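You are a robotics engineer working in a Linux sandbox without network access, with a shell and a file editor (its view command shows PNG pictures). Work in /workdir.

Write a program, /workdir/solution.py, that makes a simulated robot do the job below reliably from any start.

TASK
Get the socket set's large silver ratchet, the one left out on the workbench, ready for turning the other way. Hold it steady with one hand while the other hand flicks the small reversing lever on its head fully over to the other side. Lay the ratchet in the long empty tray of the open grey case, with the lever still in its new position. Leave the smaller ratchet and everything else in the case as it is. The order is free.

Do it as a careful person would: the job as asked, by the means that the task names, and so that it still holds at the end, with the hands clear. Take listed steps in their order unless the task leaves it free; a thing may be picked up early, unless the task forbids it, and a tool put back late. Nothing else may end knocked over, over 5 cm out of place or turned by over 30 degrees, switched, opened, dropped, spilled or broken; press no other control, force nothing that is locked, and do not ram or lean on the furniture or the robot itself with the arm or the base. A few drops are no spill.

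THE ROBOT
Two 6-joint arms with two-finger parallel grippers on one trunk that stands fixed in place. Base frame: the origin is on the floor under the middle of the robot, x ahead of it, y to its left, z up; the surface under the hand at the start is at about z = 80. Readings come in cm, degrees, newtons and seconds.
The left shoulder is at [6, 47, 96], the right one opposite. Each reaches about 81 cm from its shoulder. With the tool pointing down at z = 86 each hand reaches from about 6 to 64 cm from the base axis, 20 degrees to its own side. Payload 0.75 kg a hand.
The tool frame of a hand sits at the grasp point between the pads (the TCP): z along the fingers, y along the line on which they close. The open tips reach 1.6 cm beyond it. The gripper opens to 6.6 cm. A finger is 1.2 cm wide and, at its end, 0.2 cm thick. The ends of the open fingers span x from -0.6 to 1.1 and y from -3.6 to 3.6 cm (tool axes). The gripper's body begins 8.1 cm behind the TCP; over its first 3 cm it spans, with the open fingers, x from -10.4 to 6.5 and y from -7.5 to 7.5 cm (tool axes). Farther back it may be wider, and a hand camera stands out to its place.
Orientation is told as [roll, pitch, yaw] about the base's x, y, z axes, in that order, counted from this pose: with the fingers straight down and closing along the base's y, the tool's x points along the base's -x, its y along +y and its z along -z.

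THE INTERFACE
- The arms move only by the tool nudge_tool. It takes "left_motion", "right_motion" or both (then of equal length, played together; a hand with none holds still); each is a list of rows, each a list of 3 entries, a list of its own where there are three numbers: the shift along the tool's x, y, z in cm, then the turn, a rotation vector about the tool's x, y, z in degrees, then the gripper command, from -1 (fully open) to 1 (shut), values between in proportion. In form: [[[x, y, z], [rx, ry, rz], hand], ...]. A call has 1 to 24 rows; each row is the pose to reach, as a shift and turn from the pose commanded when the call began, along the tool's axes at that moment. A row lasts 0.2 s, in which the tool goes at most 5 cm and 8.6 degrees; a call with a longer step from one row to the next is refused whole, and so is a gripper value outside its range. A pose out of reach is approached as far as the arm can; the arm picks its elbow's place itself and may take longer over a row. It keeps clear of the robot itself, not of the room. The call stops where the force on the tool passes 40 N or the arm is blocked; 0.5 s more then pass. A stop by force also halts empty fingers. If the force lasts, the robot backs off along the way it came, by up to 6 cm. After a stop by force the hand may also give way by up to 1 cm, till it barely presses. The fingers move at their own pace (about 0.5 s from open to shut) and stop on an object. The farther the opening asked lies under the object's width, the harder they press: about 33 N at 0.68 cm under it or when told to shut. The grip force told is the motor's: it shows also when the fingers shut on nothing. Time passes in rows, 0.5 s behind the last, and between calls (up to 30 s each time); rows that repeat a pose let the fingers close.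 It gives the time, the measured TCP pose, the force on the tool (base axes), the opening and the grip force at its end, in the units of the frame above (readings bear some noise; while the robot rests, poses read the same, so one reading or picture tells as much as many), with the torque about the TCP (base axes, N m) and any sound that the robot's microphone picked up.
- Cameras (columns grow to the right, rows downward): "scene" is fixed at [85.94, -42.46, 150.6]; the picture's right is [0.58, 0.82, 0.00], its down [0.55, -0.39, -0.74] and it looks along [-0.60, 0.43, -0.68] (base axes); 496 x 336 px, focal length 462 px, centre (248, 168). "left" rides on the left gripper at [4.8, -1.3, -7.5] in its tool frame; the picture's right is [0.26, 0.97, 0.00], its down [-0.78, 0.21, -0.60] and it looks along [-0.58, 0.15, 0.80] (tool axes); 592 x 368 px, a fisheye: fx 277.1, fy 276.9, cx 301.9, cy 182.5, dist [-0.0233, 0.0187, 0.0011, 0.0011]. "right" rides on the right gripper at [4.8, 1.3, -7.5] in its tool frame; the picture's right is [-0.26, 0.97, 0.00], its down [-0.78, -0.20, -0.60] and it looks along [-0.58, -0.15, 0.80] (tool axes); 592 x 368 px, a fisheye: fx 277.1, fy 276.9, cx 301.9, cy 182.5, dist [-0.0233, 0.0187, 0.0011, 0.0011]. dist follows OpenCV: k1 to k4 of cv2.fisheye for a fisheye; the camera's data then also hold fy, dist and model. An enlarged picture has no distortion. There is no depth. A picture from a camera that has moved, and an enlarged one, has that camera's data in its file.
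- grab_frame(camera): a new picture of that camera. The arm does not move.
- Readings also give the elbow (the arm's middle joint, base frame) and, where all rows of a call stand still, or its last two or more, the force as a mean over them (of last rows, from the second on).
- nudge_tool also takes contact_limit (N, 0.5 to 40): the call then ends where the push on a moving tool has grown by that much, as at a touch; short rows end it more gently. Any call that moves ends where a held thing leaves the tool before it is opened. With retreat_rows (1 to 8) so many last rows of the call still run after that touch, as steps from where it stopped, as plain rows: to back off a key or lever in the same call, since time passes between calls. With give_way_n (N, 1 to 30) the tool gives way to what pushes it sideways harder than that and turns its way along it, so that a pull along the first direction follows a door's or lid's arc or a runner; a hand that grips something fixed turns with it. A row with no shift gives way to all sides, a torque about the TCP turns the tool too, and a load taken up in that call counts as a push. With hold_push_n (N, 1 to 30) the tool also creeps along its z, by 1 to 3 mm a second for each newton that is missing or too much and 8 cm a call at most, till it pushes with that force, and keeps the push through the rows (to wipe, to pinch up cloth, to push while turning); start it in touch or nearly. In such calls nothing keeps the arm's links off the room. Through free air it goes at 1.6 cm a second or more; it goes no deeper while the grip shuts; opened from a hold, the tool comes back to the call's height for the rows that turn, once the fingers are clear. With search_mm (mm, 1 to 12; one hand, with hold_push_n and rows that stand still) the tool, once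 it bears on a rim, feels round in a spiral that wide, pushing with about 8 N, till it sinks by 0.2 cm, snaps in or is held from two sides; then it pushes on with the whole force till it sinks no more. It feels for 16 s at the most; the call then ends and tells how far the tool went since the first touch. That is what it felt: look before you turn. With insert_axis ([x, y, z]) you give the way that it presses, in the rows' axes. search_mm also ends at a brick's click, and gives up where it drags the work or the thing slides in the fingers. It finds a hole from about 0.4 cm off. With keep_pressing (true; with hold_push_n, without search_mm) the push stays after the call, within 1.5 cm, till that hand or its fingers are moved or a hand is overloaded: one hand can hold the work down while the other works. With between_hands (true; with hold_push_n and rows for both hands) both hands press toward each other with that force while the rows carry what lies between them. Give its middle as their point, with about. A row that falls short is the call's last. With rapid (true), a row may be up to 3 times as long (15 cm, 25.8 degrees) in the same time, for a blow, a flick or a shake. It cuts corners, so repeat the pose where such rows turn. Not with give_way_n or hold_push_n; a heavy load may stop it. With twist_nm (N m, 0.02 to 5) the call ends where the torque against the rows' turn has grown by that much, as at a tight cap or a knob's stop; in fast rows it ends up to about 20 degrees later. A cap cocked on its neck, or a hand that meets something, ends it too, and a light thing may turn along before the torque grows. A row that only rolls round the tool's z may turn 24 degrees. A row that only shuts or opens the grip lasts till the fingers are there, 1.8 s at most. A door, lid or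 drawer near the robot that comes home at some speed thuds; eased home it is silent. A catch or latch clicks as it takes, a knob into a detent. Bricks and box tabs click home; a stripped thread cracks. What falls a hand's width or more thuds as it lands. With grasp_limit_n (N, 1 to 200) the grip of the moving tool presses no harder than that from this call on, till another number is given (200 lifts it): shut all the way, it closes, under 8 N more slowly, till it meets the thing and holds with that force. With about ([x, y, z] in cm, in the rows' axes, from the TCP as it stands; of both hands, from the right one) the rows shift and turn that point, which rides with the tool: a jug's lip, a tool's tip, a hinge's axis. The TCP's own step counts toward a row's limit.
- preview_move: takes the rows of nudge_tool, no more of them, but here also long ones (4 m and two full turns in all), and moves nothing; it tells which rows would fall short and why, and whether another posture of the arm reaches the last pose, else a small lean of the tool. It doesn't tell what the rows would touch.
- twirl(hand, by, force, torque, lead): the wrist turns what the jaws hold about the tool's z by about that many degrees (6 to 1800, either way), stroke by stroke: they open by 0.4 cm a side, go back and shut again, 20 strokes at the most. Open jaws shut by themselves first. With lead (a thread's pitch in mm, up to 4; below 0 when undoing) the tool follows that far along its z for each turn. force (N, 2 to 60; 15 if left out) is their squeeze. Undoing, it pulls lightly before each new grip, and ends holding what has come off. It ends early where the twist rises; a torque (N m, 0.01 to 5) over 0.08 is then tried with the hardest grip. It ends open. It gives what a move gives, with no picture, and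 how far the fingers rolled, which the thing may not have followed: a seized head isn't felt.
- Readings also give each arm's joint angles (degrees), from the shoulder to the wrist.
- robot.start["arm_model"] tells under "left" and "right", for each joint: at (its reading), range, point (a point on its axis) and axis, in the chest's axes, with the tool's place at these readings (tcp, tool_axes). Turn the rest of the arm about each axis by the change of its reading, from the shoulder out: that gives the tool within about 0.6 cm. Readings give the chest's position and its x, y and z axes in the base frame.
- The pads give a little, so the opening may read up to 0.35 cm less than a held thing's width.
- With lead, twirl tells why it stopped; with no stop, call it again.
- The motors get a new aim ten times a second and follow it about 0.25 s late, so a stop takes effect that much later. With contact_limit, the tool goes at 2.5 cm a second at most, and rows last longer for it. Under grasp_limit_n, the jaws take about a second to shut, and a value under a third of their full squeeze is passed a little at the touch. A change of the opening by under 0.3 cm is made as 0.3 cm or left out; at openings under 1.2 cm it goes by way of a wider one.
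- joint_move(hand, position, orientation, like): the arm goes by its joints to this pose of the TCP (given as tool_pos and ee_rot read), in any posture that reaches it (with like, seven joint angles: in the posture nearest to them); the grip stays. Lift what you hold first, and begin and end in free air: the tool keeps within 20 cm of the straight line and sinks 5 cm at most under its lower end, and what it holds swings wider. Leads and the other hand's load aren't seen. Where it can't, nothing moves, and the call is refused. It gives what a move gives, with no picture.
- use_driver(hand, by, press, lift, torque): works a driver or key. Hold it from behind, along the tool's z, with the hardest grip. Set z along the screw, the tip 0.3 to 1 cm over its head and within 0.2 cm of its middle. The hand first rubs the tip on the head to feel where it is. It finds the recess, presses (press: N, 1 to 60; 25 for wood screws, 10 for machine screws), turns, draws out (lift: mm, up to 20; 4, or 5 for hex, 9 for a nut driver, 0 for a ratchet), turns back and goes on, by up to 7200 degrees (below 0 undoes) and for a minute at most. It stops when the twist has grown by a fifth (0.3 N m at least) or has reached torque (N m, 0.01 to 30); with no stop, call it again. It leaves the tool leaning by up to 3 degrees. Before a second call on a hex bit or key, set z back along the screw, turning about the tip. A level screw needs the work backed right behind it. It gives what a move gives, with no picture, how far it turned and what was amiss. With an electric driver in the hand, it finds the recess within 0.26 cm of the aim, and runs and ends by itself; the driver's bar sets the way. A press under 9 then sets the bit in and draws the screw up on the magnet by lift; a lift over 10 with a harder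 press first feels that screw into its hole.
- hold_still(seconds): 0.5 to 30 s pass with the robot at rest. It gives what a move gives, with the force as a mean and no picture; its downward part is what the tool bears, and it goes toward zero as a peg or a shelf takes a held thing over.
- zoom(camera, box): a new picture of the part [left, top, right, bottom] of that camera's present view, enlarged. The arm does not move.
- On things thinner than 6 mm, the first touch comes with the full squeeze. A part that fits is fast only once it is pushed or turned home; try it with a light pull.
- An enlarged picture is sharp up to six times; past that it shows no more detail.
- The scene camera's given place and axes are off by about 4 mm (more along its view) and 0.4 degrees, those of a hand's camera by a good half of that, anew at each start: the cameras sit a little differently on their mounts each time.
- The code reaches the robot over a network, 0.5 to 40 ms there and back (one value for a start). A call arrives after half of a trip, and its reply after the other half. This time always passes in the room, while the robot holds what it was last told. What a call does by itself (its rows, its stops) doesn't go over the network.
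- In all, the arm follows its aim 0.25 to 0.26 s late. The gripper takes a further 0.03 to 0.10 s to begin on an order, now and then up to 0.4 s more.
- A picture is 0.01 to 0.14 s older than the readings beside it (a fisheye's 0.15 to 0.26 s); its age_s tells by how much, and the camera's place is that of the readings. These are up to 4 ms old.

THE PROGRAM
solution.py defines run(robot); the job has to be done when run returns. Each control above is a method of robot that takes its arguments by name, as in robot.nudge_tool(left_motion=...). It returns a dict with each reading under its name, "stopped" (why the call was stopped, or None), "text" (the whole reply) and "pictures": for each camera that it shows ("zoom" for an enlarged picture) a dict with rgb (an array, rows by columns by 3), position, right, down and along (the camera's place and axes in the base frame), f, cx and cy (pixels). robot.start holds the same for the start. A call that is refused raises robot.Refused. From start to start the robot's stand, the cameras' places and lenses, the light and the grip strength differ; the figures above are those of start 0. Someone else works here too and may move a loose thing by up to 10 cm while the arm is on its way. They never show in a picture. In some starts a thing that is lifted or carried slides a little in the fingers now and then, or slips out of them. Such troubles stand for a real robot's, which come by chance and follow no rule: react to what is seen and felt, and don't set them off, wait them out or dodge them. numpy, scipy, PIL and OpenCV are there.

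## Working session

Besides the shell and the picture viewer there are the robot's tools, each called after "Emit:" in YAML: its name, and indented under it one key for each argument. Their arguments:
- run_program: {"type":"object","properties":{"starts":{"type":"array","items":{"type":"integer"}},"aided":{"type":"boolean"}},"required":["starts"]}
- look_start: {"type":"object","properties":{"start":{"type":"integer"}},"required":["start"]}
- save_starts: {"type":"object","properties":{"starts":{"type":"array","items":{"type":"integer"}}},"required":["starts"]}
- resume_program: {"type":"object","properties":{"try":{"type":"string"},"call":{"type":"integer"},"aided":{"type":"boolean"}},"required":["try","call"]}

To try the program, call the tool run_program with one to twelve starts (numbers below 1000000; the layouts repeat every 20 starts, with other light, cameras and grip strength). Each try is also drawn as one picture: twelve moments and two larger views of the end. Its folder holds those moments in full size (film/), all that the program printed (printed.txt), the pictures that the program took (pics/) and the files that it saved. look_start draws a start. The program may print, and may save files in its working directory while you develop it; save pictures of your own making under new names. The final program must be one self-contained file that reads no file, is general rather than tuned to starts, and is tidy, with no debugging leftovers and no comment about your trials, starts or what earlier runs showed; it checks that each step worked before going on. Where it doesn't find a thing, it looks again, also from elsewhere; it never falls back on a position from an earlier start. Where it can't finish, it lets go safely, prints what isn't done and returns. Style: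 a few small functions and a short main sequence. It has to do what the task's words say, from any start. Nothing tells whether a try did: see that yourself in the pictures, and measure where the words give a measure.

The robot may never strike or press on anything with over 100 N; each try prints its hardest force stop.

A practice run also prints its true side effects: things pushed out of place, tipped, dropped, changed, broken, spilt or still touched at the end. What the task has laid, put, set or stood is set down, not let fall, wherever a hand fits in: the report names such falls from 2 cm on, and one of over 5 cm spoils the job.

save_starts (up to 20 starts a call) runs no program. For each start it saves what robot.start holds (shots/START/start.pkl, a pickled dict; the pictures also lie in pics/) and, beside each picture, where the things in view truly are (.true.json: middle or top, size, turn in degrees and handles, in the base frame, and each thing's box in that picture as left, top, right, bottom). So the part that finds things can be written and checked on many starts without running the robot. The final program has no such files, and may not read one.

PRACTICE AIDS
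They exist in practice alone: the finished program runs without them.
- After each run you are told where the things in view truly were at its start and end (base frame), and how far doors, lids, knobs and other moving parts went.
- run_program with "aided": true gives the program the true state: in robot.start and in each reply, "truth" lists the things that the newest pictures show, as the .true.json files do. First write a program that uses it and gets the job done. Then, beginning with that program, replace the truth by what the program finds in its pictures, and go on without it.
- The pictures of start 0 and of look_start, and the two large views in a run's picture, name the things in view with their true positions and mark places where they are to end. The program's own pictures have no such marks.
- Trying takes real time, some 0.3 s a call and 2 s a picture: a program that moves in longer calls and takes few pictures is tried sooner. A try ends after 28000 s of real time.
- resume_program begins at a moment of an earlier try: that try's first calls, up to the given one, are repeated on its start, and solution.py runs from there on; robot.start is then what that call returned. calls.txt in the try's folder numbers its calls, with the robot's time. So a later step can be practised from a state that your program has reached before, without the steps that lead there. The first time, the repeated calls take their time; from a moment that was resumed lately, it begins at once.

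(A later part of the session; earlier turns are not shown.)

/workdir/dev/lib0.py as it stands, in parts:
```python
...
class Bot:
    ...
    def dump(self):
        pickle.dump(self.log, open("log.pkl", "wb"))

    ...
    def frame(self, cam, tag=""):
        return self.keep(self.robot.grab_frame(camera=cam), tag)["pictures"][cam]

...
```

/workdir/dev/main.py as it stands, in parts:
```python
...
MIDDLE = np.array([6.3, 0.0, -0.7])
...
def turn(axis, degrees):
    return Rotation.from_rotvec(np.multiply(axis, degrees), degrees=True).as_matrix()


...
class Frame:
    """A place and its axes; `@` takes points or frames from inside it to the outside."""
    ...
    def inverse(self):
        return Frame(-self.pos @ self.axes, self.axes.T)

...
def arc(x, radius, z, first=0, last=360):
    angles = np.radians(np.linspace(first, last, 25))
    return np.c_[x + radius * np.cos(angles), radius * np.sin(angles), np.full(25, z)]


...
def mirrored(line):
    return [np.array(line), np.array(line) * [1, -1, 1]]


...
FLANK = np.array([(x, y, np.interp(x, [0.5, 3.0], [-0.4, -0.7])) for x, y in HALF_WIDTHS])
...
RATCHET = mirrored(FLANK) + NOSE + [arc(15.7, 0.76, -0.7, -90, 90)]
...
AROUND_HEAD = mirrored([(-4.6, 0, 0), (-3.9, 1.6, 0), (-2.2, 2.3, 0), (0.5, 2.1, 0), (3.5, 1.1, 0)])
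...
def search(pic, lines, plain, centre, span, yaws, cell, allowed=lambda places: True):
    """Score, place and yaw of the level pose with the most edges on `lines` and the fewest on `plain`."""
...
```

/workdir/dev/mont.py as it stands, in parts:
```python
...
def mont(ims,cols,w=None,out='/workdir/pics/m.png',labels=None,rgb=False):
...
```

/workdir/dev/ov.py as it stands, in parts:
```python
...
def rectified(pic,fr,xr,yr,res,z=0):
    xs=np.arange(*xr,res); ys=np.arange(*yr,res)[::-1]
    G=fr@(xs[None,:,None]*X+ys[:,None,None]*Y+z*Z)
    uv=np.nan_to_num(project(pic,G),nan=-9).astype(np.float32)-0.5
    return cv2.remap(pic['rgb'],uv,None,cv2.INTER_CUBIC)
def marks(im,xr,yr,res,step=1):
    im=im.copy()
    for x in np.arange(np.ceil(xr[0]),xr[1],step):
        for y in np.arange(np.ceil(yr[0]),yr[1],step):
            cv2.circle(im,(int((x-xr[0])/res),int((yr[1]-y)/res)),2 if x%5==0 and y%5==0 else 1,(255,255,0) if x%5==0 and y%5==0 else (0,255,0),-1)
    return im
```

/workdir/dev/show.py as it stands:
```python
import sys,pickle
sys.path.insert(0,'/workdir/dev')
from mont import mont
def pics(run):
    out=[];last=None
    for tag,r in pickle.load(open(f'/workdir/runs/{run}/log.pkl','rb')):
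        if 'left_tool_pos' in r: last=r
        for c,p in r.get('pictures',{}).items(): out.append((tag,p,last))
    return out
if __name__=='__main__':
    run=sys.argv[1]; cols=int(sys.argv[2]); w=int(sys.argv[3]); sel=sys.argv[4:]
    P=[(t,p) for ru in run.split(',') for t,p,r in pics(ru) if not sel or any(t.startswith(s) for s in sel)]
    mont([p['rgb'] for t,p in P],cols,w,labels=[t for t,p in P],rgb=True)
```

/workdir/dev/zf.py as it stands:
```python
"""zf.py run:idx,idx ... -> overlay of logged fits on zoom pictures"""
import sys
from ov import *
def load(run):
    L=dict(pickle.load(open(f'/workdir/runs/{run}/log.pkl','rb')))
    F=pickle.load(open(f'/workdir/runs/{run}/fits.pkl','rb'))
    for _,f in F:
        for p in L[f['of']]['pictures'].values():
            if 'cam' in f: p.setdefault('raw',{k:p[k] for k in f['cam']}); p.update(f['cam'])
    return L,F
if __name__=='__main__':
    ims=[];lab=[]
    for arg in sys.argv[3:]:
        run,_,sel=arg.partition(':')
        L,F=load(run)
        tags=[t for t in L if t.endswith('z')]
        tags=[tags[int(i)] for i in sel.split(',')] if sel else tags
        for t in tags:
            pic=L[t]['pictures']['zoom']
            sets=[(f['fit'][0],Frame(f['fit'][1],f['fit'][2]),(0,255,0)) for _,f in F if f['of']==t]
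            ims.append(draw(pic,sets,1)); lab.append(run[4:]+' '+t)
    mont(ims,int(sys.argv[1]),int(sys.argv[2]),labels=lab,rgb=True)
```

```bash
cd /workdir/dev; sed -n 296,345p main.py; cat ov.py; cat mont.py; cat data.py; cat grasps.py
```

```text
        for command in commands:
            row = origin @ self.forward(command)[0]
            rows.append([row.pos.tolist(), rotation_vector(row.axes).tolist(), 1 - 2 * self.opening / OPEN])
        reply = self.robot.nudge_tool(**{self.side + "_motion": rows}, **options)
        self.read(reply)
        self.command = self.joints if reply["stopped"] or "out of reach" in reply["text"] else commands[-1]
        return reply

    def glide(self, goal, step):
        """Go straight toward the goal, easing in and out, by about `step` a row."""
        start, goal, joints = self.reading, goal @ self.skew.inverse(), self.joints
        swing = rotation_vector(goal.axes @ start.axes.T)
        count = int(max(np.linalg.norm(goal.pos - start.pos) / step, np.linalg.norm(swing) / 3.6)) + 1
        shares = np.arange(1, min(count, 23) + 1) / min(count, 23)
        before, lag, commands = joints, self.command - joints, []
        for share in (3 - 2 * shares) * shares**2 * min(1, 23 / count):
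            ahead = self.solve(Frame(start.pos + share * (goal.pos - start.pos), turn(swing, share) @ start.axes), joints)
            rate, joints = ahead - joints, ahead
            lag = np.where(rate * count > 0.12, np.maximum(lag, 0.8 * self.lag_up), lag)
            lag = np.where(rate * count < -0.12, np.minimum(lag, 0.8 * self.lag_down), lag)
            commands.append(joints + lag)
        reply = self.send(commands + commands[-1:])
        moved = ((self.joints - before) * np.sign(rate) > 0.3) & (not reply["stopped"])
        lag = np.clip(self.command - self.joints, -3 * self.USUAL_LAG, 3 * self.USUAL_LAG)
        self.lag_up = np.where(moved & (rate > 0), lag, self.lag_up)
        self.lag_down = np.where(moved & (rate < 0), lag, self.lag_down)

    def move(self, goal, step=2.0, within=0.7):
        goal = self.reachable(goal)
        for _ in range(4):
            self.glide(goal, step)
            require(self.opening > 0 or self.holds(), "the ratchet has slipped out of the hand")
            miss = np.linalg.norm(self.tool.pos - goal.pos)
            if miss < within and np.linalg.norm(rotation_vector(goal.axes @ self.tool.axes.T)) < 5:
                return
        require(miss < 1.2, f"the {self.side} hand does not get to its place")

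    def touch_down(self, lowest, firmness=0.22, step=-0.15 * Z):
        """Sink in small steps; True once the hand falls behind them because it bears on something."""
        behind = 0.0
        while behind < firmness and self.tool.pos[2] > lowest:
            height = self.tool.pos[2]
            self.glide(self.tool + step, step=1.0)
            behind = max(0.0, behind - 0.7 * step[2] - (height - self.tool.pos[2]))
        return behind >= firmness

    def relax(self):
        """Stop pushing: put each joint's command in the middle of its friction band."""
        self.send([self.joints + (self.lag_up + self.lag_down) / 2] * 2)

import pickle,numpy as np,cv2
from main import *
import main
from show import pics
from mont import mont
np.set_printoptions(precision=2,suppress=True,linewidth=200)
def draw(pic,sets,k=2):
    im=cv2.resize(pic['rgb'],None,fx=k,fy=k,interpolation=cv2.INTER_CUBIC)
    for lines,fr,col in sets:
        P,_=dotted(lines,0.4 if k>1 else 0.2)
        for u in project(pic,fr@P):
            if np.isfinite(u).all(): cv2.circle(im,(int(u[0]*k),int(u[1]*k)),1,col,-1)
    return im
def rectified(pic,fr,xr,yr,res,z=0):
    xs=np.arange(*xr,res); ys=np.arange(*yr,res)[::-1]
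    G=fr@(xs[None,:,None]*X+ys[:,None,None]*Y+z*Z)
    uv=np.nan_to_num(project(pic,G),nan=-9).astype(np.float32)-0.5
    return cv2.remap(pic['rgb'],uv,None,cv2.INTER_CUBIC)
def marks(im,xr,yr,res,step=1):
    im=im.copy()
    for x in np.arange(np.ceil(xr[0]),xr[1],step):
        for y in np.arange(np.ceil(yr[0]),yr[1],step):
            cv2.circle(im,(int((x-xr[0])/res),int((yr[1]-y)/res)),2 if x%5==0 and y%5==0 else 1,(255,255,0) if x%5==0 and y%5==0 else (0,255,0),-1)
    return im
import sys,cv2,numpy as np
def mont(ims,cols,w=None,out='/workdir/pics/m.png',labels=None,rgb=False):
    ims=[cv2.imread(i) if isinstance(i,str) else (i[...,::-1] if rgb and i.ndim==3 else i) for i in ims]
    ims=[cv2.cvtColor(i,cv2.COLOR_GRAY2BGR) if i.ndim==2 else i for i in ims]
    if w: ims=[cv2.resize(i,(w,int(i.shape[0]*w/i.shape[1])),interpolation=cv2.INTER_AREA if i.shape[1]>w else cv2.INTER_CUBIC) for i in ims]
    H=max(i.shape[0] for i in ims);W=max(i.shape[1] for i in ims)
    rows=-(-len(ims)//cols)
    M=np.zeros((rows*H,cols*W,3),np.uint8)
    for k,i in enumerate(ims):
        M[k//cols*H:k//cols*H+i.shape[0],k%cols*W:k%cols*W+i.shape[1]]=i
        if labels: cv2.putText(M,str(labels[k]),(k%cols*W+4,k//cols*H+14),0,0.45,(0,255,0),1)
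    cv2.imwrite(out,M)
if __name__=='__main__':
    mont(sys.argv[3:],int(sys.argv[1]),int(sys.argv[2]),labels=[s.split('/')[-1][:-4] for s in sys.argv[3:]])
from zf import *
import glob
def toolof(r,side): return Frame(r[side+'_tool_pos'],Rotation.from_euler('xyz',r[side+'_ee_rot'],degrees=True).as_matrix()@turn(Y,180))
def shots(run):
    """all hand pictures: dict(tag,side,pic,tool,width,truth,fits)"""
    log=pickle.load(open(f'/workdir/runs/{run}/log.pkl','rb')); F=pickle.load(open(f'/workdir/runs/{run}/fits.pkl','rb'))
    out=[];last=None;T={}
    for tag,r in log:
        if 'left_tool_pos' in r: last=r
        for t in r.get('truth') or []: T={**T,t['name']:t}
        side='left' if 'left' in tag else 'right' if 'right' in tag else None
        if side:
            out.append(dict(tag=tag,side=side,pic=list(r['pictures'].values())[0],tool=toolof(last,side),width=last[side+'_gripper_width'],T=T,
                fits=[(f['fit'][0],Frame(f['fit'][1],f['fit'][2])) for _,f in F if f['of']==tag]))
    return out
def true_ratchet(T):
    l=T['large ratchet reversing lever']; z=np.array(l['axis'],float); z/=np.linalg.norm(z)
    x=turn(Z,T['large ratchet']['yaw'])@X; x[2]=-(x[:2]@z[:2])/z[2]; x/=np.linalg.norm(x)
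    return Frame(l['pivot'],np.c_[x,np.cross(z,x),z])
import glob,re,sys
for r in sorted(sum((glob.glob(f'/workdir/runs/{a}_*') for a in sys.argv[1:]),[])):
    L=open(r+'/notes.txt').read().splitlines()
    last=prev=None; roll=None; out=[]; touch=None
    for l in L:
        m=re.search(r'TRUE lever \[(.*?)\] \[(.*?)\]',l)
        if m: last=([float(x) for x in m[1].split(',')],[float(x) for x in m[2].split(',')])
        if 'touch right' in l:
            prev=last; m=re.search(r'\[(.*?)\] lowest (\S+)',l); touch=float(m[1].split()[2])-float(m[2])-0.9
        if 'least_roll' in l: roll=l.split()[2]
        if re.match(r'\s*\d+ grasp <',l):
            out.append(f"roll {roll} dz {touch:+.2f} dx {last[0][0]-prev[0][0]:+.1f} tilt {last[1][0]:+.2f}")
    print(r[14:], 'lands', sum('land_fingertip' in l for l in L), ' | '.join(out), 'END', last[1])
```

```bash
cd /workdir; ls runs; cat runs/020_start6/printed.txt; cat runs/020_start4/printed.txt; cat runs/019_start6/printed.txt; cat runs/019_start4/printed.txt; cat runs/018_start41/printed.txt
```

```text
002_start0
003_start15
003_start2
004_start4
006_start2
007_start2
008_start1
008_start2
009_start0
009_start3
009_start4
009_start5
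009_start6
009_start7
009_start8
009_start9
010_start0
010_start4
010_start5
010_start7
010_start8
010_start9
011_start9
012_start9
013_start9
014_start10
014_start11
014_start12
014_start13
014_start14
014_start21
014_start22
014_start26
014_start3
014_start7
015_start13
016_start13
016_start14
017_start10
017_start12
017_start13
017_start14
017_start15
017_start16
017_start17
017_start18
017_start22
017_start26
018_start18
018_start19
018_start22
018_start26
018_start27
018_start30
018_start41
018_start7
019_start4
019_start6
020_start4
020_start6
start [44.5, -19.4, 81.3] -80.0 3 ([0.01, -0.06, 1.0], -24.0)
trouble the ratchet has slipped out of the hand
(-23, 23) [45.0, -15.3, 81.3] -77.0 90 ([-0.97, -0.23, 0.0], -24.0)
(23, -23) [45.1, -15.0, 81.2] -80.0 46 ([-0.71, -0.15, 0.69], -24.0)
(23, -23) [44.8, -15.2, 81.3] -80.0 3 ([0.01, -0.06, 1.0], -24.0)
(-23, 23) [44.7, -14.3, 81.2] -80.0 46 ([-0.7, -0.15, 0.69], -24.0)
(-23, 23) [45.5, -14.5, 81.2] -83.0 46 ([-0.71, -0.12, 0.69], -24.0)
trouble the ratchet is not in the hand
(-38, 38) [45.5, -14.5, 81.2] -83.0 46 ([-0.71, -0.12, 0.69], -24.0)
trouble the ratchet is not in the hand
(-38, 38) [45.5, -14.5, 81.2] -83.0 46 ([-0.71, -0.12, 0.69], -24.0)
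trouble the ratchet is not in the hand
(-38, 38) [45.5, -14.5, 81.2] -83.0 46 ([-0.71, -0.12, 0.69], -24.0)
trouble the ratchet is not in the hand
(-38, 38) [45.5, -14.5, 81.2] -83.0 46 ([-0.71, -0.12, 0.69], -24.0)
trouble the ratchet is not in the hand
(-38, 38) [45.5, -14.5, 81.2] -83.0 46 ([-0.71, -0.12, 0.69], -24.0)
start [39.5, -9.4, 81.3] -80.0 3 ([0.01, -0.06, 1.0], -24.0)
trouble the ratchet has slipped out of the hand
(-23, 23) [37.6, -9.2, 81.2] -81.0 46 ([-0.71, -0.14, 0.69], -24.0)
trouble the ratchet has slipped out of the hand
(23, -23) [36.5, -9.2, 81.2] -79.0 46 ([-0.7, -0.16, 0.69], -24.0)
(23, -23) [39.2, -4.5, 81.3] -80.0 3 ([0.01, -0.06, 1.0], -24.0)
(-23, 23) [38.7, -5.4, 81.2] -80.0 46 ([-0.7, -0.16, 0.69], -24.0)
(-23, 23) [40.5, -4.6, 81.2] -82.0 46 ([-0.71, -0.13, 0.69], -24.0)
trouble the ratchet is not in the hand
(-38, 38) [40.5, -4.6, 81.2] -82.0 46 ([-0.71, -0.13, 0.69], -24.0)
trouble the ratchet is not in the hand
(-38, 38) [40.5, -4.6, 81.2] -82.0 46 ([-0.71, -0.13, 0.69], -24.0)
trouble the right hand does not get to its place
(-38, 38) [40.5, -4.6, 81.2] -82.0 46 ([-0.71, -0.13, 0.69], -24.0)
trouble the ratchet is not in the hand
(-38, 38) [40.5, -4.6, 81.2] -82.0 46 ([-0.71, -0.13, 0.69], -24.0)
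trouble the right hand does not get to its place
(-38, 38) [40.5, -4.6, 81.2] -82.0 46 ([-0.71, -0.13, 0.69], -24.0)
start [44.5, -19.4, 81.3] -80.0 3 ([0.01, -0.06, 1.0], -24.0)
trouble the ratchet did not come to rest
Traceback (most recent call last):
  File "solution.py", line 769, in _run
    ratchet = transfer(holder, ratchet, place, BENCH, rolls)
  File "solution.py", line 707, in g
    r = f(*a, **k)
  File "solution.py", line 498, in transfer
    require(arm.touch_down(holding(goal, CARRY_AT, roll).pos[2] - 1.2, 0.35), "the ratchet did not come to rest")
    ~~~~~~~^^^^^^^^^^^^^^^^^^^^^^^^^^^^^^^^^^^^^^^^^^^^^^^^^^^^^^^^^^^^^^^^^^^^^^^^^^^^^^^^^^^^^^^^^^^^^^^^^^^^^^
  File "solution.py", line 43, in require
    raise Trouble(trouble)
<run_path>.Trouble: the ratchet did not come to rest

During handling of the above exception, another exception occurred:

Traceback (most recent call last):
  File "solution.py", line 750, in run
    _run(_Logged(robot))
    ~~~~^^^^^^^^^^^^^^^^
  File "solution.py", line 771, in _run
    print("trouble", e); let_go(holder); tray, ratchet = survey(robot, holder)
                                                         ~~~~~~^^^^^^^^^^^^^^^
  File "solution.py", line 437, in survey
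    return tray, find_ratchet(arm, tray, pic)
                 ~~~~~~~~~~~~^^^^^^^^^^^^^^^^
  File "solution.py", line 420, in find_ratchet
    return look_down(arm, ratchet, least_roll(arm, ratchet))
  File "solution.py", line 405, in look_down
    arm.move(holding(ratchet, CARRY_AT - 2, roll, 14), within=2.0)
    ~~~~~~~~^^^^^^^^^^^^^^^^^^^^^^^^^^^^^^^^^^^^^^^^^^^^^^^^^^^^^^
  File "solution.py", line 326, in move
    self.glide(goal, step)
    ~~~~~~~~~~^^^^^^^^^^^^
  File "solution.py", line 727, in _m
    _move(self, goal, *a, **k)
    ~~~~~^^^^^^^^^^^^^^^^^^^^^
  File "solution.py", line 317, in glide
    reply = self.send(commands + commands[-1:])
  File "solution.py", line 299, in send
    reply = self.robot.nudge_tool(**{self.side + "_motion": rows}, **options)
  File "solution.py", line 679, in call
    r = getattr(self._robot, name)(**kw)
Refused: row 12 steps farther than a row can; nothing moved
start [39.5, -9.4, 81.3] -80.0 3 ([0.01, -0.06, 1.0], -24.0)
Traceback (most recent call last):
  File "solution.py", line 750, in run
    _run(_Logged(robot))
    ~~~~^^^^^^^^^^^^^^^^
  File "solution.py", line 769, in _run
    ratchet = transfer(holder, ratchet, place, BENCH, rolls)
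  File "solution.py", line 707, in g
    r = f(*a, **k)
  File "solution.py", line 502, in transfer
    return look_down(arm, goal, least_roll(arm, goal))
  File "solution.py", line 405, in look_down
    arm.move(holding(ratchet, CARRY_AT - 2, roll, 14), within=2.0)
    ~~~~~~~~^^^^^^^^^^^^^^^^^^^^^^^^^^^^^^^^^^^^^^^^^^^^^^^^^^^^^^
  File "solution.py", line 326, in move
    self.glide(goal, step)
    ~~~~~~~~~~^^^^^^^^^^^^
  File "solution.py", line 727, in _m
    _move(self, goal, *a, **k)
    ~~~~~^^^^^^^^^^^^^^^^^^^^^
  File "solution.py", line 317, in glide
    reply = self.send(commands + commands[-1:])
  File "solution.py", line 299, in send
    reply = self.robot.nudge_tool(**{self.side + "_motion": rows}, **options)
  File "solution.py", line 679, in call
    r = getattr(self._robot, name)(**kw)
Refused: row 1 steps farther than a row can; nothing moved
A step failed: the ratchet has slipped out of the hand
A step failed: the ratchet's head cannot be made out
A step failed: the ratchet's head cannot be made out
A step failed: the ratchet's head cannot be made out
A step failed: the ratchet's head cannot be made out
A step failed: the ratchet's head cannot be made out
A step failed: the ratchet's head cannot be made out
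A step failed: the ratchet's head cannot be made out
Not done: the lever and the tray.
```

```bash
cd /workdir/dev; cat > rollset.py <<'E'
from zf import *
import glob
def rollset():
    out=[]
    for d in sorted(glob.glob('/workdir/runs/*')):
        run=d.split('/')[-1]
        if int(run[:3])<14: continue
        try:
            log=pickle.load(open(d+'/log.pkl','rb')); F=pickle.load(open(d+'/fits.pkl','rb'))
        except Exception as e: continue
        T={}; fits={}
        for _,f in F: fits.setdefault(f['of'],[]).append(f)
        est=None; truly=None; lastpic=None
        for tag,r in log:
            for t in r.get('truth') or []: T={**T,t['name']:t}
            if tag.endswith('right') and tag in fits:
                f=fits[tag][-1]
                if len(f['fit'][0])==len(RATCHET):
                    est=Frame(f['fit'][1],f['fit'][2]); raw=r['pictures']['right']; cam=f.get('cam'); lastpic={**raw,**(cam or {})}
            if tag.endswith('rightz') and est is not None and cam:
                p=dict(r['pictures']['zoom'])
                A=np.array([raw[k] for k in('right','down','along')]).T; B=np.array([cam[k] for k in('right','down','along')]).T
                R=B@np.linalg.inv(A)
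                for k in('right','down','along'): p[k]=R@np.array(p[k])
                p['position']=np.array(cam['position'])+R@(np.array(p['position'])-raw['position'])
                l=T.get('large ratchet reversing lever'); t=T.get('large ratchet')
                if not t: continue
                ax=np.array(l['axis']); yv=turn(Z,t['yaw'])@Y
                roll=np.degrees(np.arctan2(-ax@yv,ax[2]))
                out.append(dict(run=run,tag=tag,pic=p,wide=lastpic,est=est,roll=roll,tilt=t['tilt'],lever=l['now'],truth=t,l=l))
    return out
if __name__=='__main__':
    S=rollset(); pickle.dump(S,open('rollset.pkl','wb'))
    for i,s in enumerate(S): print(i,s['run'],s['tag'],round(s['roll']),s['tilt'],s['lever'],s['est'].pos,s['pic']['rgb'].shape)
E
python rollset.py
```

```text
0 014_start10 193rightz 0 3 24.0 [61.77  0.92 82.36] (592, 592, 3)
1 014_start11 141rightz 45 46 23.9 [57.21 -4.39 82.02] (592, 592, 3)
2 014_start12 128rightz 0 3 24.0 [62.36 -4.61 81.99] (592, 592, 3)
3 014_start13 181rightz 1 3 24.0 [56.26 -4.16 83.01] (592, 592, 3)
4 014_start14 181rightz 0 3 24.0 [62.07 -4.11 82.74] (592, 592, 3)
5 014_start21 162rightz 0 3 24.0 [ 67.15 -13.91  83.49] (592, 592, 3)
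6 014_start22 133rightz 0 3 24.0 [61.82  0.92 82.24] (592, 592, 3)
7 014_start26 252rightz -46 46 24.0 [ 67.72 -14.21  83.27] (592, 592, 3)
8 014_start3 116rightz 0 3 24.0 [56.78 -4.77 82.35] (592, 592, 3)
9 014_start7 204rightz 161 160 23.4 [62.07  0.19 83.71] (592, 592, 3)
10 017_start10 107rightz 0 3 24.0 [61.5   0.84 82.32] (592, 592, 3)
11 017_start12 107rightz 0 3 24.0 [62.25 -4.9  82.02] (592, 592, 3)
12 017_start13 118rightz 0 3 24.0 [56.25 -4.3  82.95] (592, 592, 3)
13 017_start14 117rightz 0 3 24.0 [61.91 -4.08 82.73] (592, 592, 3)
14 017_start15 110rightz 0 3 24.0 [61.6  -4.31 82.57] (592, 592, 3)
15 017_start16 118rightz 0 3 24.0 [61.95 -4.2  83.03] (592, 592, 3)
16 017_start17 108rightz 0 3 24.0 [61.65 -4.18 82.5 ] (592, 592, 3)
17 017_start18 107rightz 0 3 24.0 [61.7  -4.2  82.26] (592, 592, 3)
18 017_start22 106rightz -46 46 24.0 [62.37  0.55 82.34] (592, 592, 3)
19 017_start26 163rightz 0 3 24.0 [ 66.72 -14.42  83.25] (592, 592, 3)
20 018_start18 111rightz 0 3 24.0 [62.13 -4.31 82.3 ] (592, 592, 3)
21 018_start19 113rightz 0 3 24.0 [61.72 -4.84 83.41] (592, 592, 3)
22 018_start22 107rightz -46 46 24.0 [62.98  0.35 82.36] (592, 592, 3)
23 018_start26 170rightz 0 3 24.0 [ 67.06 -13.93  83.28] (592, 592, 3)
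24 018_start27 156rightz 178 178 23.8 [61.3   0.12 83.26] (592, 592, 3)
25 018_start30 108rightz 0 3 24.0 [62.26  0.9  82.41] (592, 592, 3)
26 018_start7 165rightz -46 46 24.0 [61.04  0.81 83.67] (592, 592, 3)
27 019_start4 10rightz 0 3 -24.0 [38.17 -3.65 81.98] (592, 592, 3)
28 019_start6 10rightz 0 3 -24.0 [ 43.55 -13.12  82.54] (592, 592, 3)
29 020_start4 12rightz 0 3 -24.0 [38.16 -3.63 81.97] (592, 592, 3)
30 020_start4 44rightz 46 46 -24.0 [36.21 -3.4  81.97] (592, 592, 3)
31 020_start4 79rightz 46 46 -24.0 [35.08 -3.35 81.95] (592, 592, 3)
32 020_start4 122rightz 0 3 -24.0 [37.92  1.25 81.97] (592, 592, 3)
33 020_start4 169rightz 46 46 -24.0 [37.36  0.33 81.99] (592, 592, 3)
34 020_start4 222rightz 46 46 -24.0 [39.49  1.21 82.01] (592, 592, 3)
35 020_start4 253rightz 46 46 -24.0 [39.44  1.23 81.97] (592, 592, 3)
36 020_start4 286rightz 46 46 -24.0 [39.47  1.19 81.96] (592, 592, 3)
37 020_start4 304rightz 46 46 -24.0 [39.41  1.2  81.97] (592, 592, 3)
38 020_start4 335rightz 46 46 -24.0 [39.41  1.18 81.98] (592, 592, 3)
39 020_start4 354rightz 46 46 -24.0 [39.36  1.24 81.96] (592, 592, 3)
40 020_start6 12rightz 0 3 -24.0 [ 43.58 -13.09  82.55] (592, 592, 3)
41 020_start6 56rightz 90 90 -24.0 [43.58 -8.91 82.62] (592, 592, 3)
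42 020_start6 114rightz 46 46 -24.0 [43.98 -8.47 82.6 ] (592, 592, 3)
43 020_start6 172rightz 0 3 -24.0 [43.77 -8.62 82.58] (592, 592, 3)
44 020_start6 230rightz 46 46 -24.0 [43.69 -7.91 82.61] (592, 592, 3)
45 020_start6 283rightz 46 46 -24.0 [44.69 -8.   82.62] (592, 592, 3)
46 020_start6 312rightz 46 46 -24.0 [44.52 -8.01 82.57] (592, 592, 3)
47 020_start6 340rightz 46 46 -24.0 [44.34 -7.98 82.58] (592, 592, 3)
48 020_start6 367rightz 46 46 -24.0 [44.29 -8.04 82.63] (592, 592, 3)
49 020_start6 396rightz 46 46 -24.0 [44.24 -8.06 82.57] (592, 592, 3)
50 020_start6 425rightz 46 46 -24.0 [44.31 -8.08 82.59] (592, 592, 3)
```

```bash
cd /workdir/dev; cat > r1.py <<'E'
from ov import *
S=pickle.load(open('rollset.pkl','rb'))
sel=[29,30,33,40,41,42,1,7,18,26,9,24]
mont([S[i]['pic']['rgb'] for i in sel],4,380,labels=[f"{i} roll {S[i]['roll']:.0f}" for i in sel],rgb=True)
E
python r1.py
```

```text
(no output)
```

View /workdir/pics/m.png

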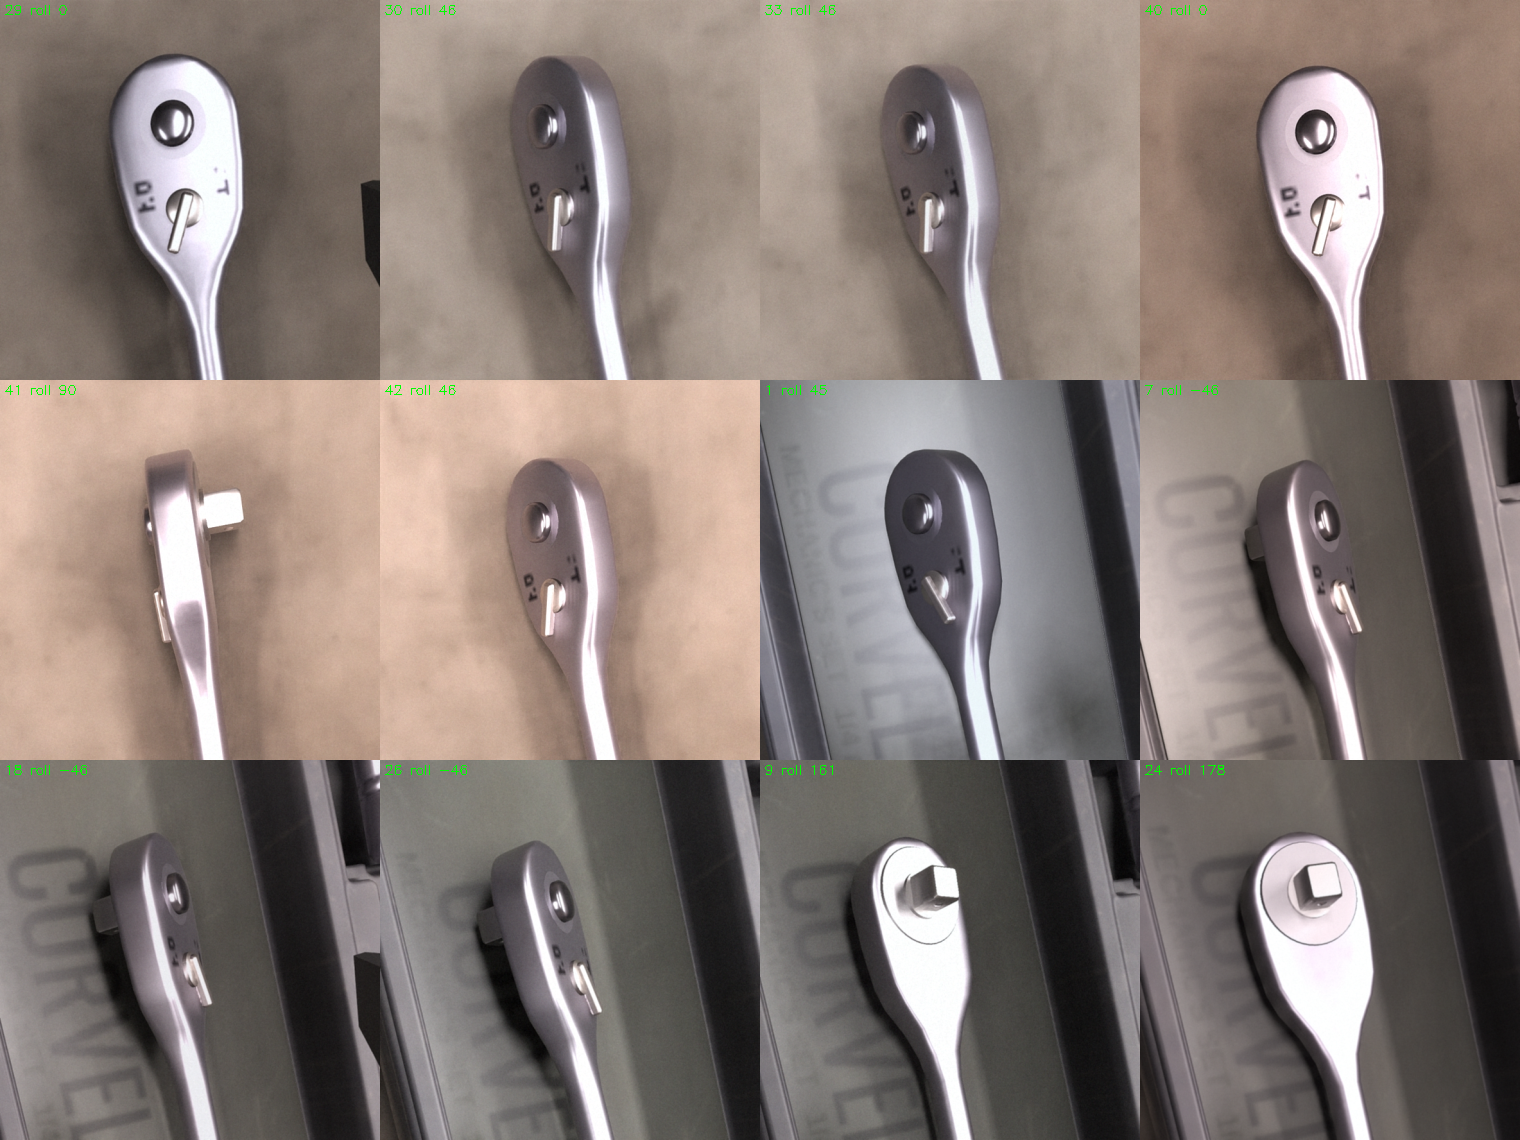

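```bash
cd /workdir/dev; cat > r2.py <<'E'
from ov import *
S=pickle.load(open('rollset.pkl','rb'))
ims=[]
for i in [40,41,42,7,24]:
    s=S[i]; e=s['est']; fr=Frame(e@[0,0,-0.7],turn(Z,e.yaw))
    xr,yr,res=(-5,5),(-3.5,3.5),0.014
    im=marks(rectified(s['pic'],fr,xr,yr,res),xr,yr,res,0.5); ims.append(im)
    v=fr.inverse()@s['pic']['position']; print(i,v,np.degrees(np.arctan2(v[1],v[2])),np.degrees(np.arctan2(v[0],v[2])),e.pos,s['l']['pivot'])
mont(ims,2,labels=[40,41,42,7,24],rgb=True)
E
python r2.py
```

```text
40 [ 3.36  1.72 22.37] 4.408437098403512 8.544633687100143 [ 43.58 -13.09  82.55] [43.4, -13.3, 82.4]
41 [ 3.6   1.91 22.27] 4.907752834058641 9.192478198639536 [43.58 -8.91 82.62] [42.9, -9.3, 81.6]
42 [ 3.5   0.65 23.77] 1.5650921756004623 8.38173191053006 [43.98 -8.47 82.6 ] [43.6, -8.8, 81.9]
7 [ 3.51 -6.73 22.24] -16.83466970372583 8.96092077707015 [ 67.72 -14.21  83.27] [68.0, -14.5, 82.7]
24 [ 3.03 -7.5  21.31] -19.39670870795982 8.093522881061562 [61.3   0.12 83.26] [61.4, 1.1, 81.1]
```

View /workdir/pics/m.png

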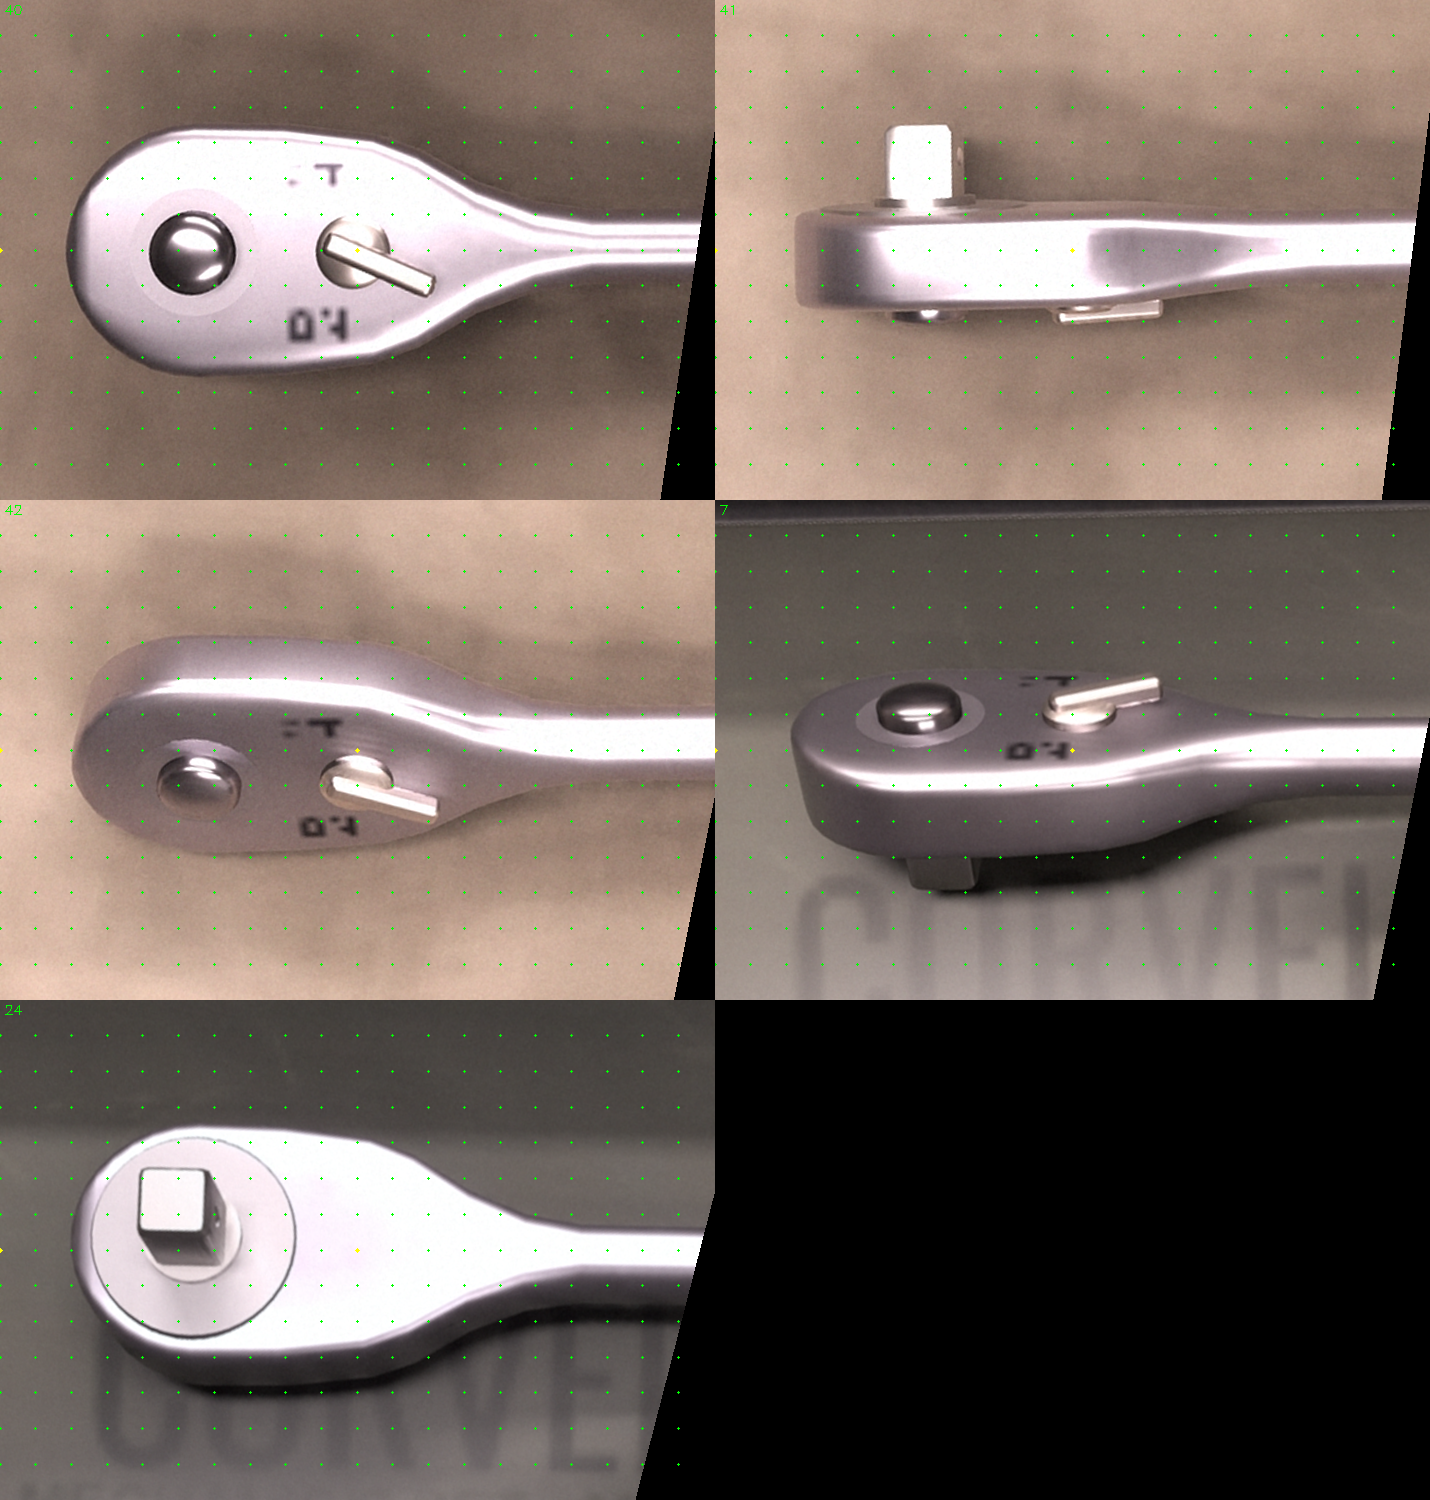

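```bash
cd /workdir/dev; cat > r3.py <<'E'
from ov import *
import time,sys
S=pickle.load(open('rollset.pkl','rb'))
def moved(pic, frame):
    return {**pic, **{n: frame.axes @ pic[n] for n in ("right","down","along")}, "position": frame @ pic["position"]}
def rolled_head(roll):
    cos, sin = np.cos(np.radians(roll)), np.sin(np.radians(roll))
    x, y, _ = FLANK[:8].T
    flank = np.c_[x, 0.25 + (y - 0.25) * abs(cos) + np.interp(x, [0.5, 3.2], [0.37, 0.12]) * abs(sin), 0 * x]
    top = [arc(-2.15, 0.57, 0.75), arc(0, 0.5, 0.7, 70, 290)]
    drive = [[(x, 0, -0.95), (x, 0, -1.85)] for x in (-2.62, -1.68)] 
    under = [arc(-2.15, 1.4, -0.62)]
    nose = [arc(-2.15, 1.73, 0, 90, 270)*[1,flank[0,1]/1.73,1]] if abs(cos)>0.4 else [[(-3.88,-0.5,0),(-3.88,0.5,0)]]
    marks = top if cos > 0.4 else under if cos < -0.6 else drive
    return mirrored(flank) + nose + [np.array(l) @ turn(X, roll).T for l in marks]
def see_roll(pic, ratchet, rolls=range(-180,180,15)):
    centre = ratchet @ [0, 0, MIDDLE[2]]
    eye = (pic["position"] - centre) @ ratchet.axes
    aside = np.degrees(np.arctan2(-eye[1], eye[2]))
    view = Frame(centre, ratchet.axes @ turn(X, aside))
    p = moved(pic, view.inverse())
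    return aside, {roll: search(p, rolled_head(roll - aside), AROUND_HEAD, np.zeros(3), 1, [-3, 0, 3], 0.07) for roll in rolls}
if __name__=='__main__':
    rolls=[-135,-90,-46,0,46,90,135,160,180,-160]
    print(rolls)
    for i,s in enumerate(S):
        t=time.time(); a,r=see_roll(s['pic'],s['est'],rolls); sc=np.array([r[k][0] for k in rolls]); o=np.argsort(-sc)
        print(i,'true',round(s['roll']),'aside',round(a),'best',rolls[o[0]],f'margin {sc[o[0]]-sc[o[1]]:.2f}',sc,r[rolls[o[0]]][1][:2],f'{time.time()-t:.1f}s')
E
python r3.py
```

```text
[-135, -90, -46, 0, 46, 90, 135, 160, 180, -160]
0 true 0 aside 20 best 0 margin 0.07 [0.35 0.29 0.32 0.48 0.37 0.32 0.33 0.41 0.33 0.37] [ 0.   -0.14] 0.2s
1 true 45 aside 3 best 46 margin 0.10 [0.6  0.52 0.6  0.5  0.7  0.5  0.56 0.47 0.49 0.48] [-0.07  0.  ] 0.2s
2 true 0 aside 15 best 0 margin 0.13 [0.45 0.28 0.42 0.57 0.41 0.33 0.43 0.41 0.39 0.43] [-0.07 -0.07] 0.2s
3 true 1 aside -3 best 0 margin 0.17 [0.56 0.32 0.6  0.78 0.53 0.34 0.61 0.58 0.61 0.61] [-0.14 -0.07] 0.2s
4 true 0 aside 16 best 0 margin 0.13 [0.44 0.26 0.38 0.58 0.42 0.32 0.4  0.41 0.39 0.45] [-0.07 -0.07] 0.2s
5 true 0 aside 18 best 0 margin 0.13 [0.41 0.23 0.34 0.55 0.42 0.29 0.38 0.38 0.35 0.4 ] [-0.07 -0.07] 0.2s
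6 true 0 aside 21 best 0 margin 0.05 [0.32 0.3  0.31 0.43 0.3  0.33 0.36 0.38 0.27 0.34] [-0.07 -0.07] 0.2s
7 true -46 aside 17 best -46 margin 0.03 [0.24 0.44 0.5  0.25 0.3  0.46 0.47 0.28 0.25 0.26] [ 0.07 -0.14] 0.2s
8 true 0 aside 0 best 0 margin 0.17 [0.53 0.29 0.52 0.76 0.5  0.31 0.53 0.56 0.58 0.59] [-0.07 -0.07] 0.2s
9 true 161 aside 20 best 160 margin 0.01 [0.42 0.34 0.34 0.48 0.48 0.39 0.44 0.49 0.44 0.4 ] [-0.14 -0.49] 0.2s
10 true 0 aside 20 best 0 margin 0.07 [0.34 0.27 0.3  0.48 0.36 0.31 0.31 0.4  0.33 0.36] [ 0.   -0.14] 0.2s
11 true 0 aside 15 best 0 margin 0.11 [0.45 0.3  0.42 0.56 0.4  0.34 0.43 0.4  0.38 0.43] [-0.07 -0.07] 0.2s
12 true 0 aside -3 best 0 margin 0.17 [0.5  0.3  0.57 0.77 0.46 0.32 0.57 0.56 0.58 0.6 ] [-0.07 -0.07] 0.2s
13 true 0 aside 16 best 0 margin 0.13 [0.45 0.24 0.39 0.58 0.43 0.29 0.41 0.4  0.4  0.46] [-0.07 -0.07] 0.2s
14 true 0 aside 11 best 0 margin 0.12 [0.48 0.25 0.47 0.63 0.46 0.29 0.51 0.45 0.44 0.5 ] [-0.07 -0.07] 0.2s
15 true 0 aside 12 best 0 margin 0.15 [0.52 0.26 0.43 0.67 0.5  0.31 0.47 0.47 0.48 0.52] [-0.07  0.  ] 0.2s
16 true 0 aside 11 best 0 margin 0.16 [0.47 0.22 0.38 0.63 0.46 0.27 0.43 0.43 0.43 0.47] [-0.07 -0.07] 0.2s
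17 true 0 aside 14 best 0 margin 0.13 [0.44 0.27 0.43 0.57 0.42 0.32 0.44 0.42 0.4  0.43] [-0.07 -0.07] 0.2s
18 true -46 aside 22 best -46 margin 0.02 [0.13 0.45 0.47 0.13 0.2  0.42 0.41 0.24 0.13 0.15] [ 0.14 -0.14] 0.2s
19 true 0 aside 15 best 0 margin 0.12 [0.47 0.26 0.47 0.6  0.44 0.3  0.47 0.43 0.41 0.45] [-0.07 -0.07] 0.2s
20 true 0 aside 15 best 0 margin 0.12 [0.43 0.26 0.42 0.55 0.41 0.3  0.42 0.4  0.38 0.41] [ 0.07 -0.14] 0.2s
21 true 0 aside 10 best 0 margin 0.12 [0.51 0.23 0.46 0.63 0.45 0.26 0.49 0.46 0.46 0.5 ] [-0.07 -0.07] 0.2s
22 true -46 aside 23 best -46 margin 0.05 [0.16 0.41 0.47 0.16 0.23 0.38 0.42 0.24 0.14 0.15] [ 0.07 -0.21] 0.2s
23 true 0 aside 15 best 0 margin 0.11 [0.48 0.27 0.47 0.59 0.45 0.3  0.48 0.44 0.42 0.47] [-0.07 -0.07] 0.2s
24 true 178 aside 19 best 180 margin 0.03 [0.48 0.28 0.35 0.5  0.5  0.34 0.42 0.48 0.57 0.54] [-0.07 -0.14] 0.2s
25 true 0 aside 21 best 0 margin 0.07 [0.44 0.31 0.31 0.55 0.43 0.34 0.36 0.48 0.38 0.44] [ 0.   -0.07] 0.2s
26 true -46 aside 19 best -90 margin 0.02 [0.2  0.44 0.37 0.22 0.24 0.42 0.33 0.23 0.2  0.19] [ 0.14 -0.21] 0.2s
27 true 0 aside -3 best 0 margin 0.18 [0.52 0.31 0.53 0.75 0.47 0.35 0.52 0.56 0.57 0.56] [-0.07  0.  ] 0.2s
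28 true 0 aside -4 best 0 margin 0.16 [0.47 0.29 0.52 0.74 0.5  0.32 0.54 0.55 0.58 0.56] [-0.07  0.  ] 0.2s
29 true 0 aside -3 best 0 margin 0.16 [0.52 0.29 0.52 0.72 0.46 0.33 0.51 0.56 0.56 0.55] [-0.07  0.  ] 0.2s
30 true 46 aside -4 best 46 margin 0.04 [0.42 0.45 0.44 0.39 0.49 0.42 0.39 0.32 0.37 0.33] [-0.07  0.21] 0.2s
31 true 46 aside -4 best 46 margin 0.03 [0.44 0.47 0.45 0.38 0.5  0.44 0.39 0.32 0.33 0.32] [0. 0.] 0.2s
32 true 0 aside -3 best 0 margin 0.16 [0.48 0.29 0.49 0.75 0.46 0.34 0.52 0.57 0.59 0.57] [-0.14  0.  ] 0.2s
33 true 46 aside -4 best 46 margin 0.04 [0.45 0.48 0.45 0.4  0.53 0.45 0.41 0.34 0.36 0.33] [-0.07  0.  ] 0.2s
34 true 46 aside 0 best 46 margin 0.08 [0.45 0.43 0.45 0.42 0.53 0.41 0.41 0.36 0.4  0.39] [-0.07 -0.07] 0.2s
35 true 46 aside -4 best 46 margin 0.05 [0.43 0.46 0.43 0.39 0.51 0.43 0.38 0.34 0.35 0.34] [-0.07  0.  ] 0.2s
36 true 46 aside -3 best 46 margin 0.05 [0.42 0.43 0.44 0.38 0.49 0.41 0.4  0.34 0.35 0.33] [-0.07  0.  ] 0.2s
37 true 46 aside -4 best 46 margin 0.06 [0.43 0.45 0.45 0.4  0.51 0.42 0.4  0.34 0.35 0.34] [0. 0.] 0.2s
38 true 46 aside -3 best 46 margin 0.05 [0.43 0.44 0.46 0.39 0.51 0.41 0.41 0.34 0.34 0.34] [-0.07  0.  ] 0.2s
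39 true 46 aside -3 best 46 margin 0.04 [0.42 0.43 0.45 0.39 0.49 0.41 0.4  0.33 0.35 0.34] [-0.07  0.07] 0.2s
40 true 0 aside -4 best 0 margin 0.17 [0.5  0.3  0.55 0.73 0.5  0.32 0.54 0.55 0.56 0.55] [-0.07  0.  ] 0.2s
41 true 90 aside -5 best 90 margin 0.05 [0.27 0.57 0.23 0.2  0.25 0.62 0.15 0.15 0.19 0.17] [ 0.07 -0.21] 0.2s
42 true 46 aside -1 best 46 margin 0.07 [0.46 0.45 0.47 0.4  0.53 0.42 0.42 0.34 0.36 0.35] [0.   0.07] 0.2s
43 true 0 aside -2 best 0 margin 0.15 [0.48 0.27 0.46 0.74 0.47 0.31 0.5  0.56 0.58 0.57] [-0.07 -0.14] 0.2s
44 true 46 aside -2 best 46 margin 0.07 [0.47 0.45 0.47 0.4  0.54 0.42 0.42 0.33 0.35 0.35] [-0.07  0.  ] 0.2s
45 true 46 aside 0 best 46 margin 0.07 [0.45 0.42 0.45 0.39 0.52 0.4  0.42 0.32 0.37 0.35] [ 0.   -0.07] 0.2s
46 true 46 aside -6 best 46 margin 0.05 [0.45 0.45 0.35 0.38 0.5  0.42 0.34 0.32 0.32 0.31] [-0.07  0.  ] 0.2s
47 true 46 aside -6 best 46 margin 0.06 [0.43 0.44 0.35 0.39 0.5  0.41 0.34 0.33 0.32 0.31] [-0.07  0.14] 0.2s
48 true 46 aside -6 best 46 margin 0.06 [0.42 0.44 0.35 0.37 0.49 0.41 0.34 0.32 0.31 0.31] [-0.07  0.14] 0.2s
49 true 46 aside -6 best 46 margin 0.06 [0.44 0.45 0.36 0.38 0.5  0.41 0.34 0.32 0.31 0.3 ] [-0.07  0.14] 0.2s
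50 true 46 aside -6 best 46 margin 0.06 [0.43 0.44 0.36 0.38 0.5  0.41 0.34 0.32 0.32 0.31] [-0.07  0.07] 0.2s
```

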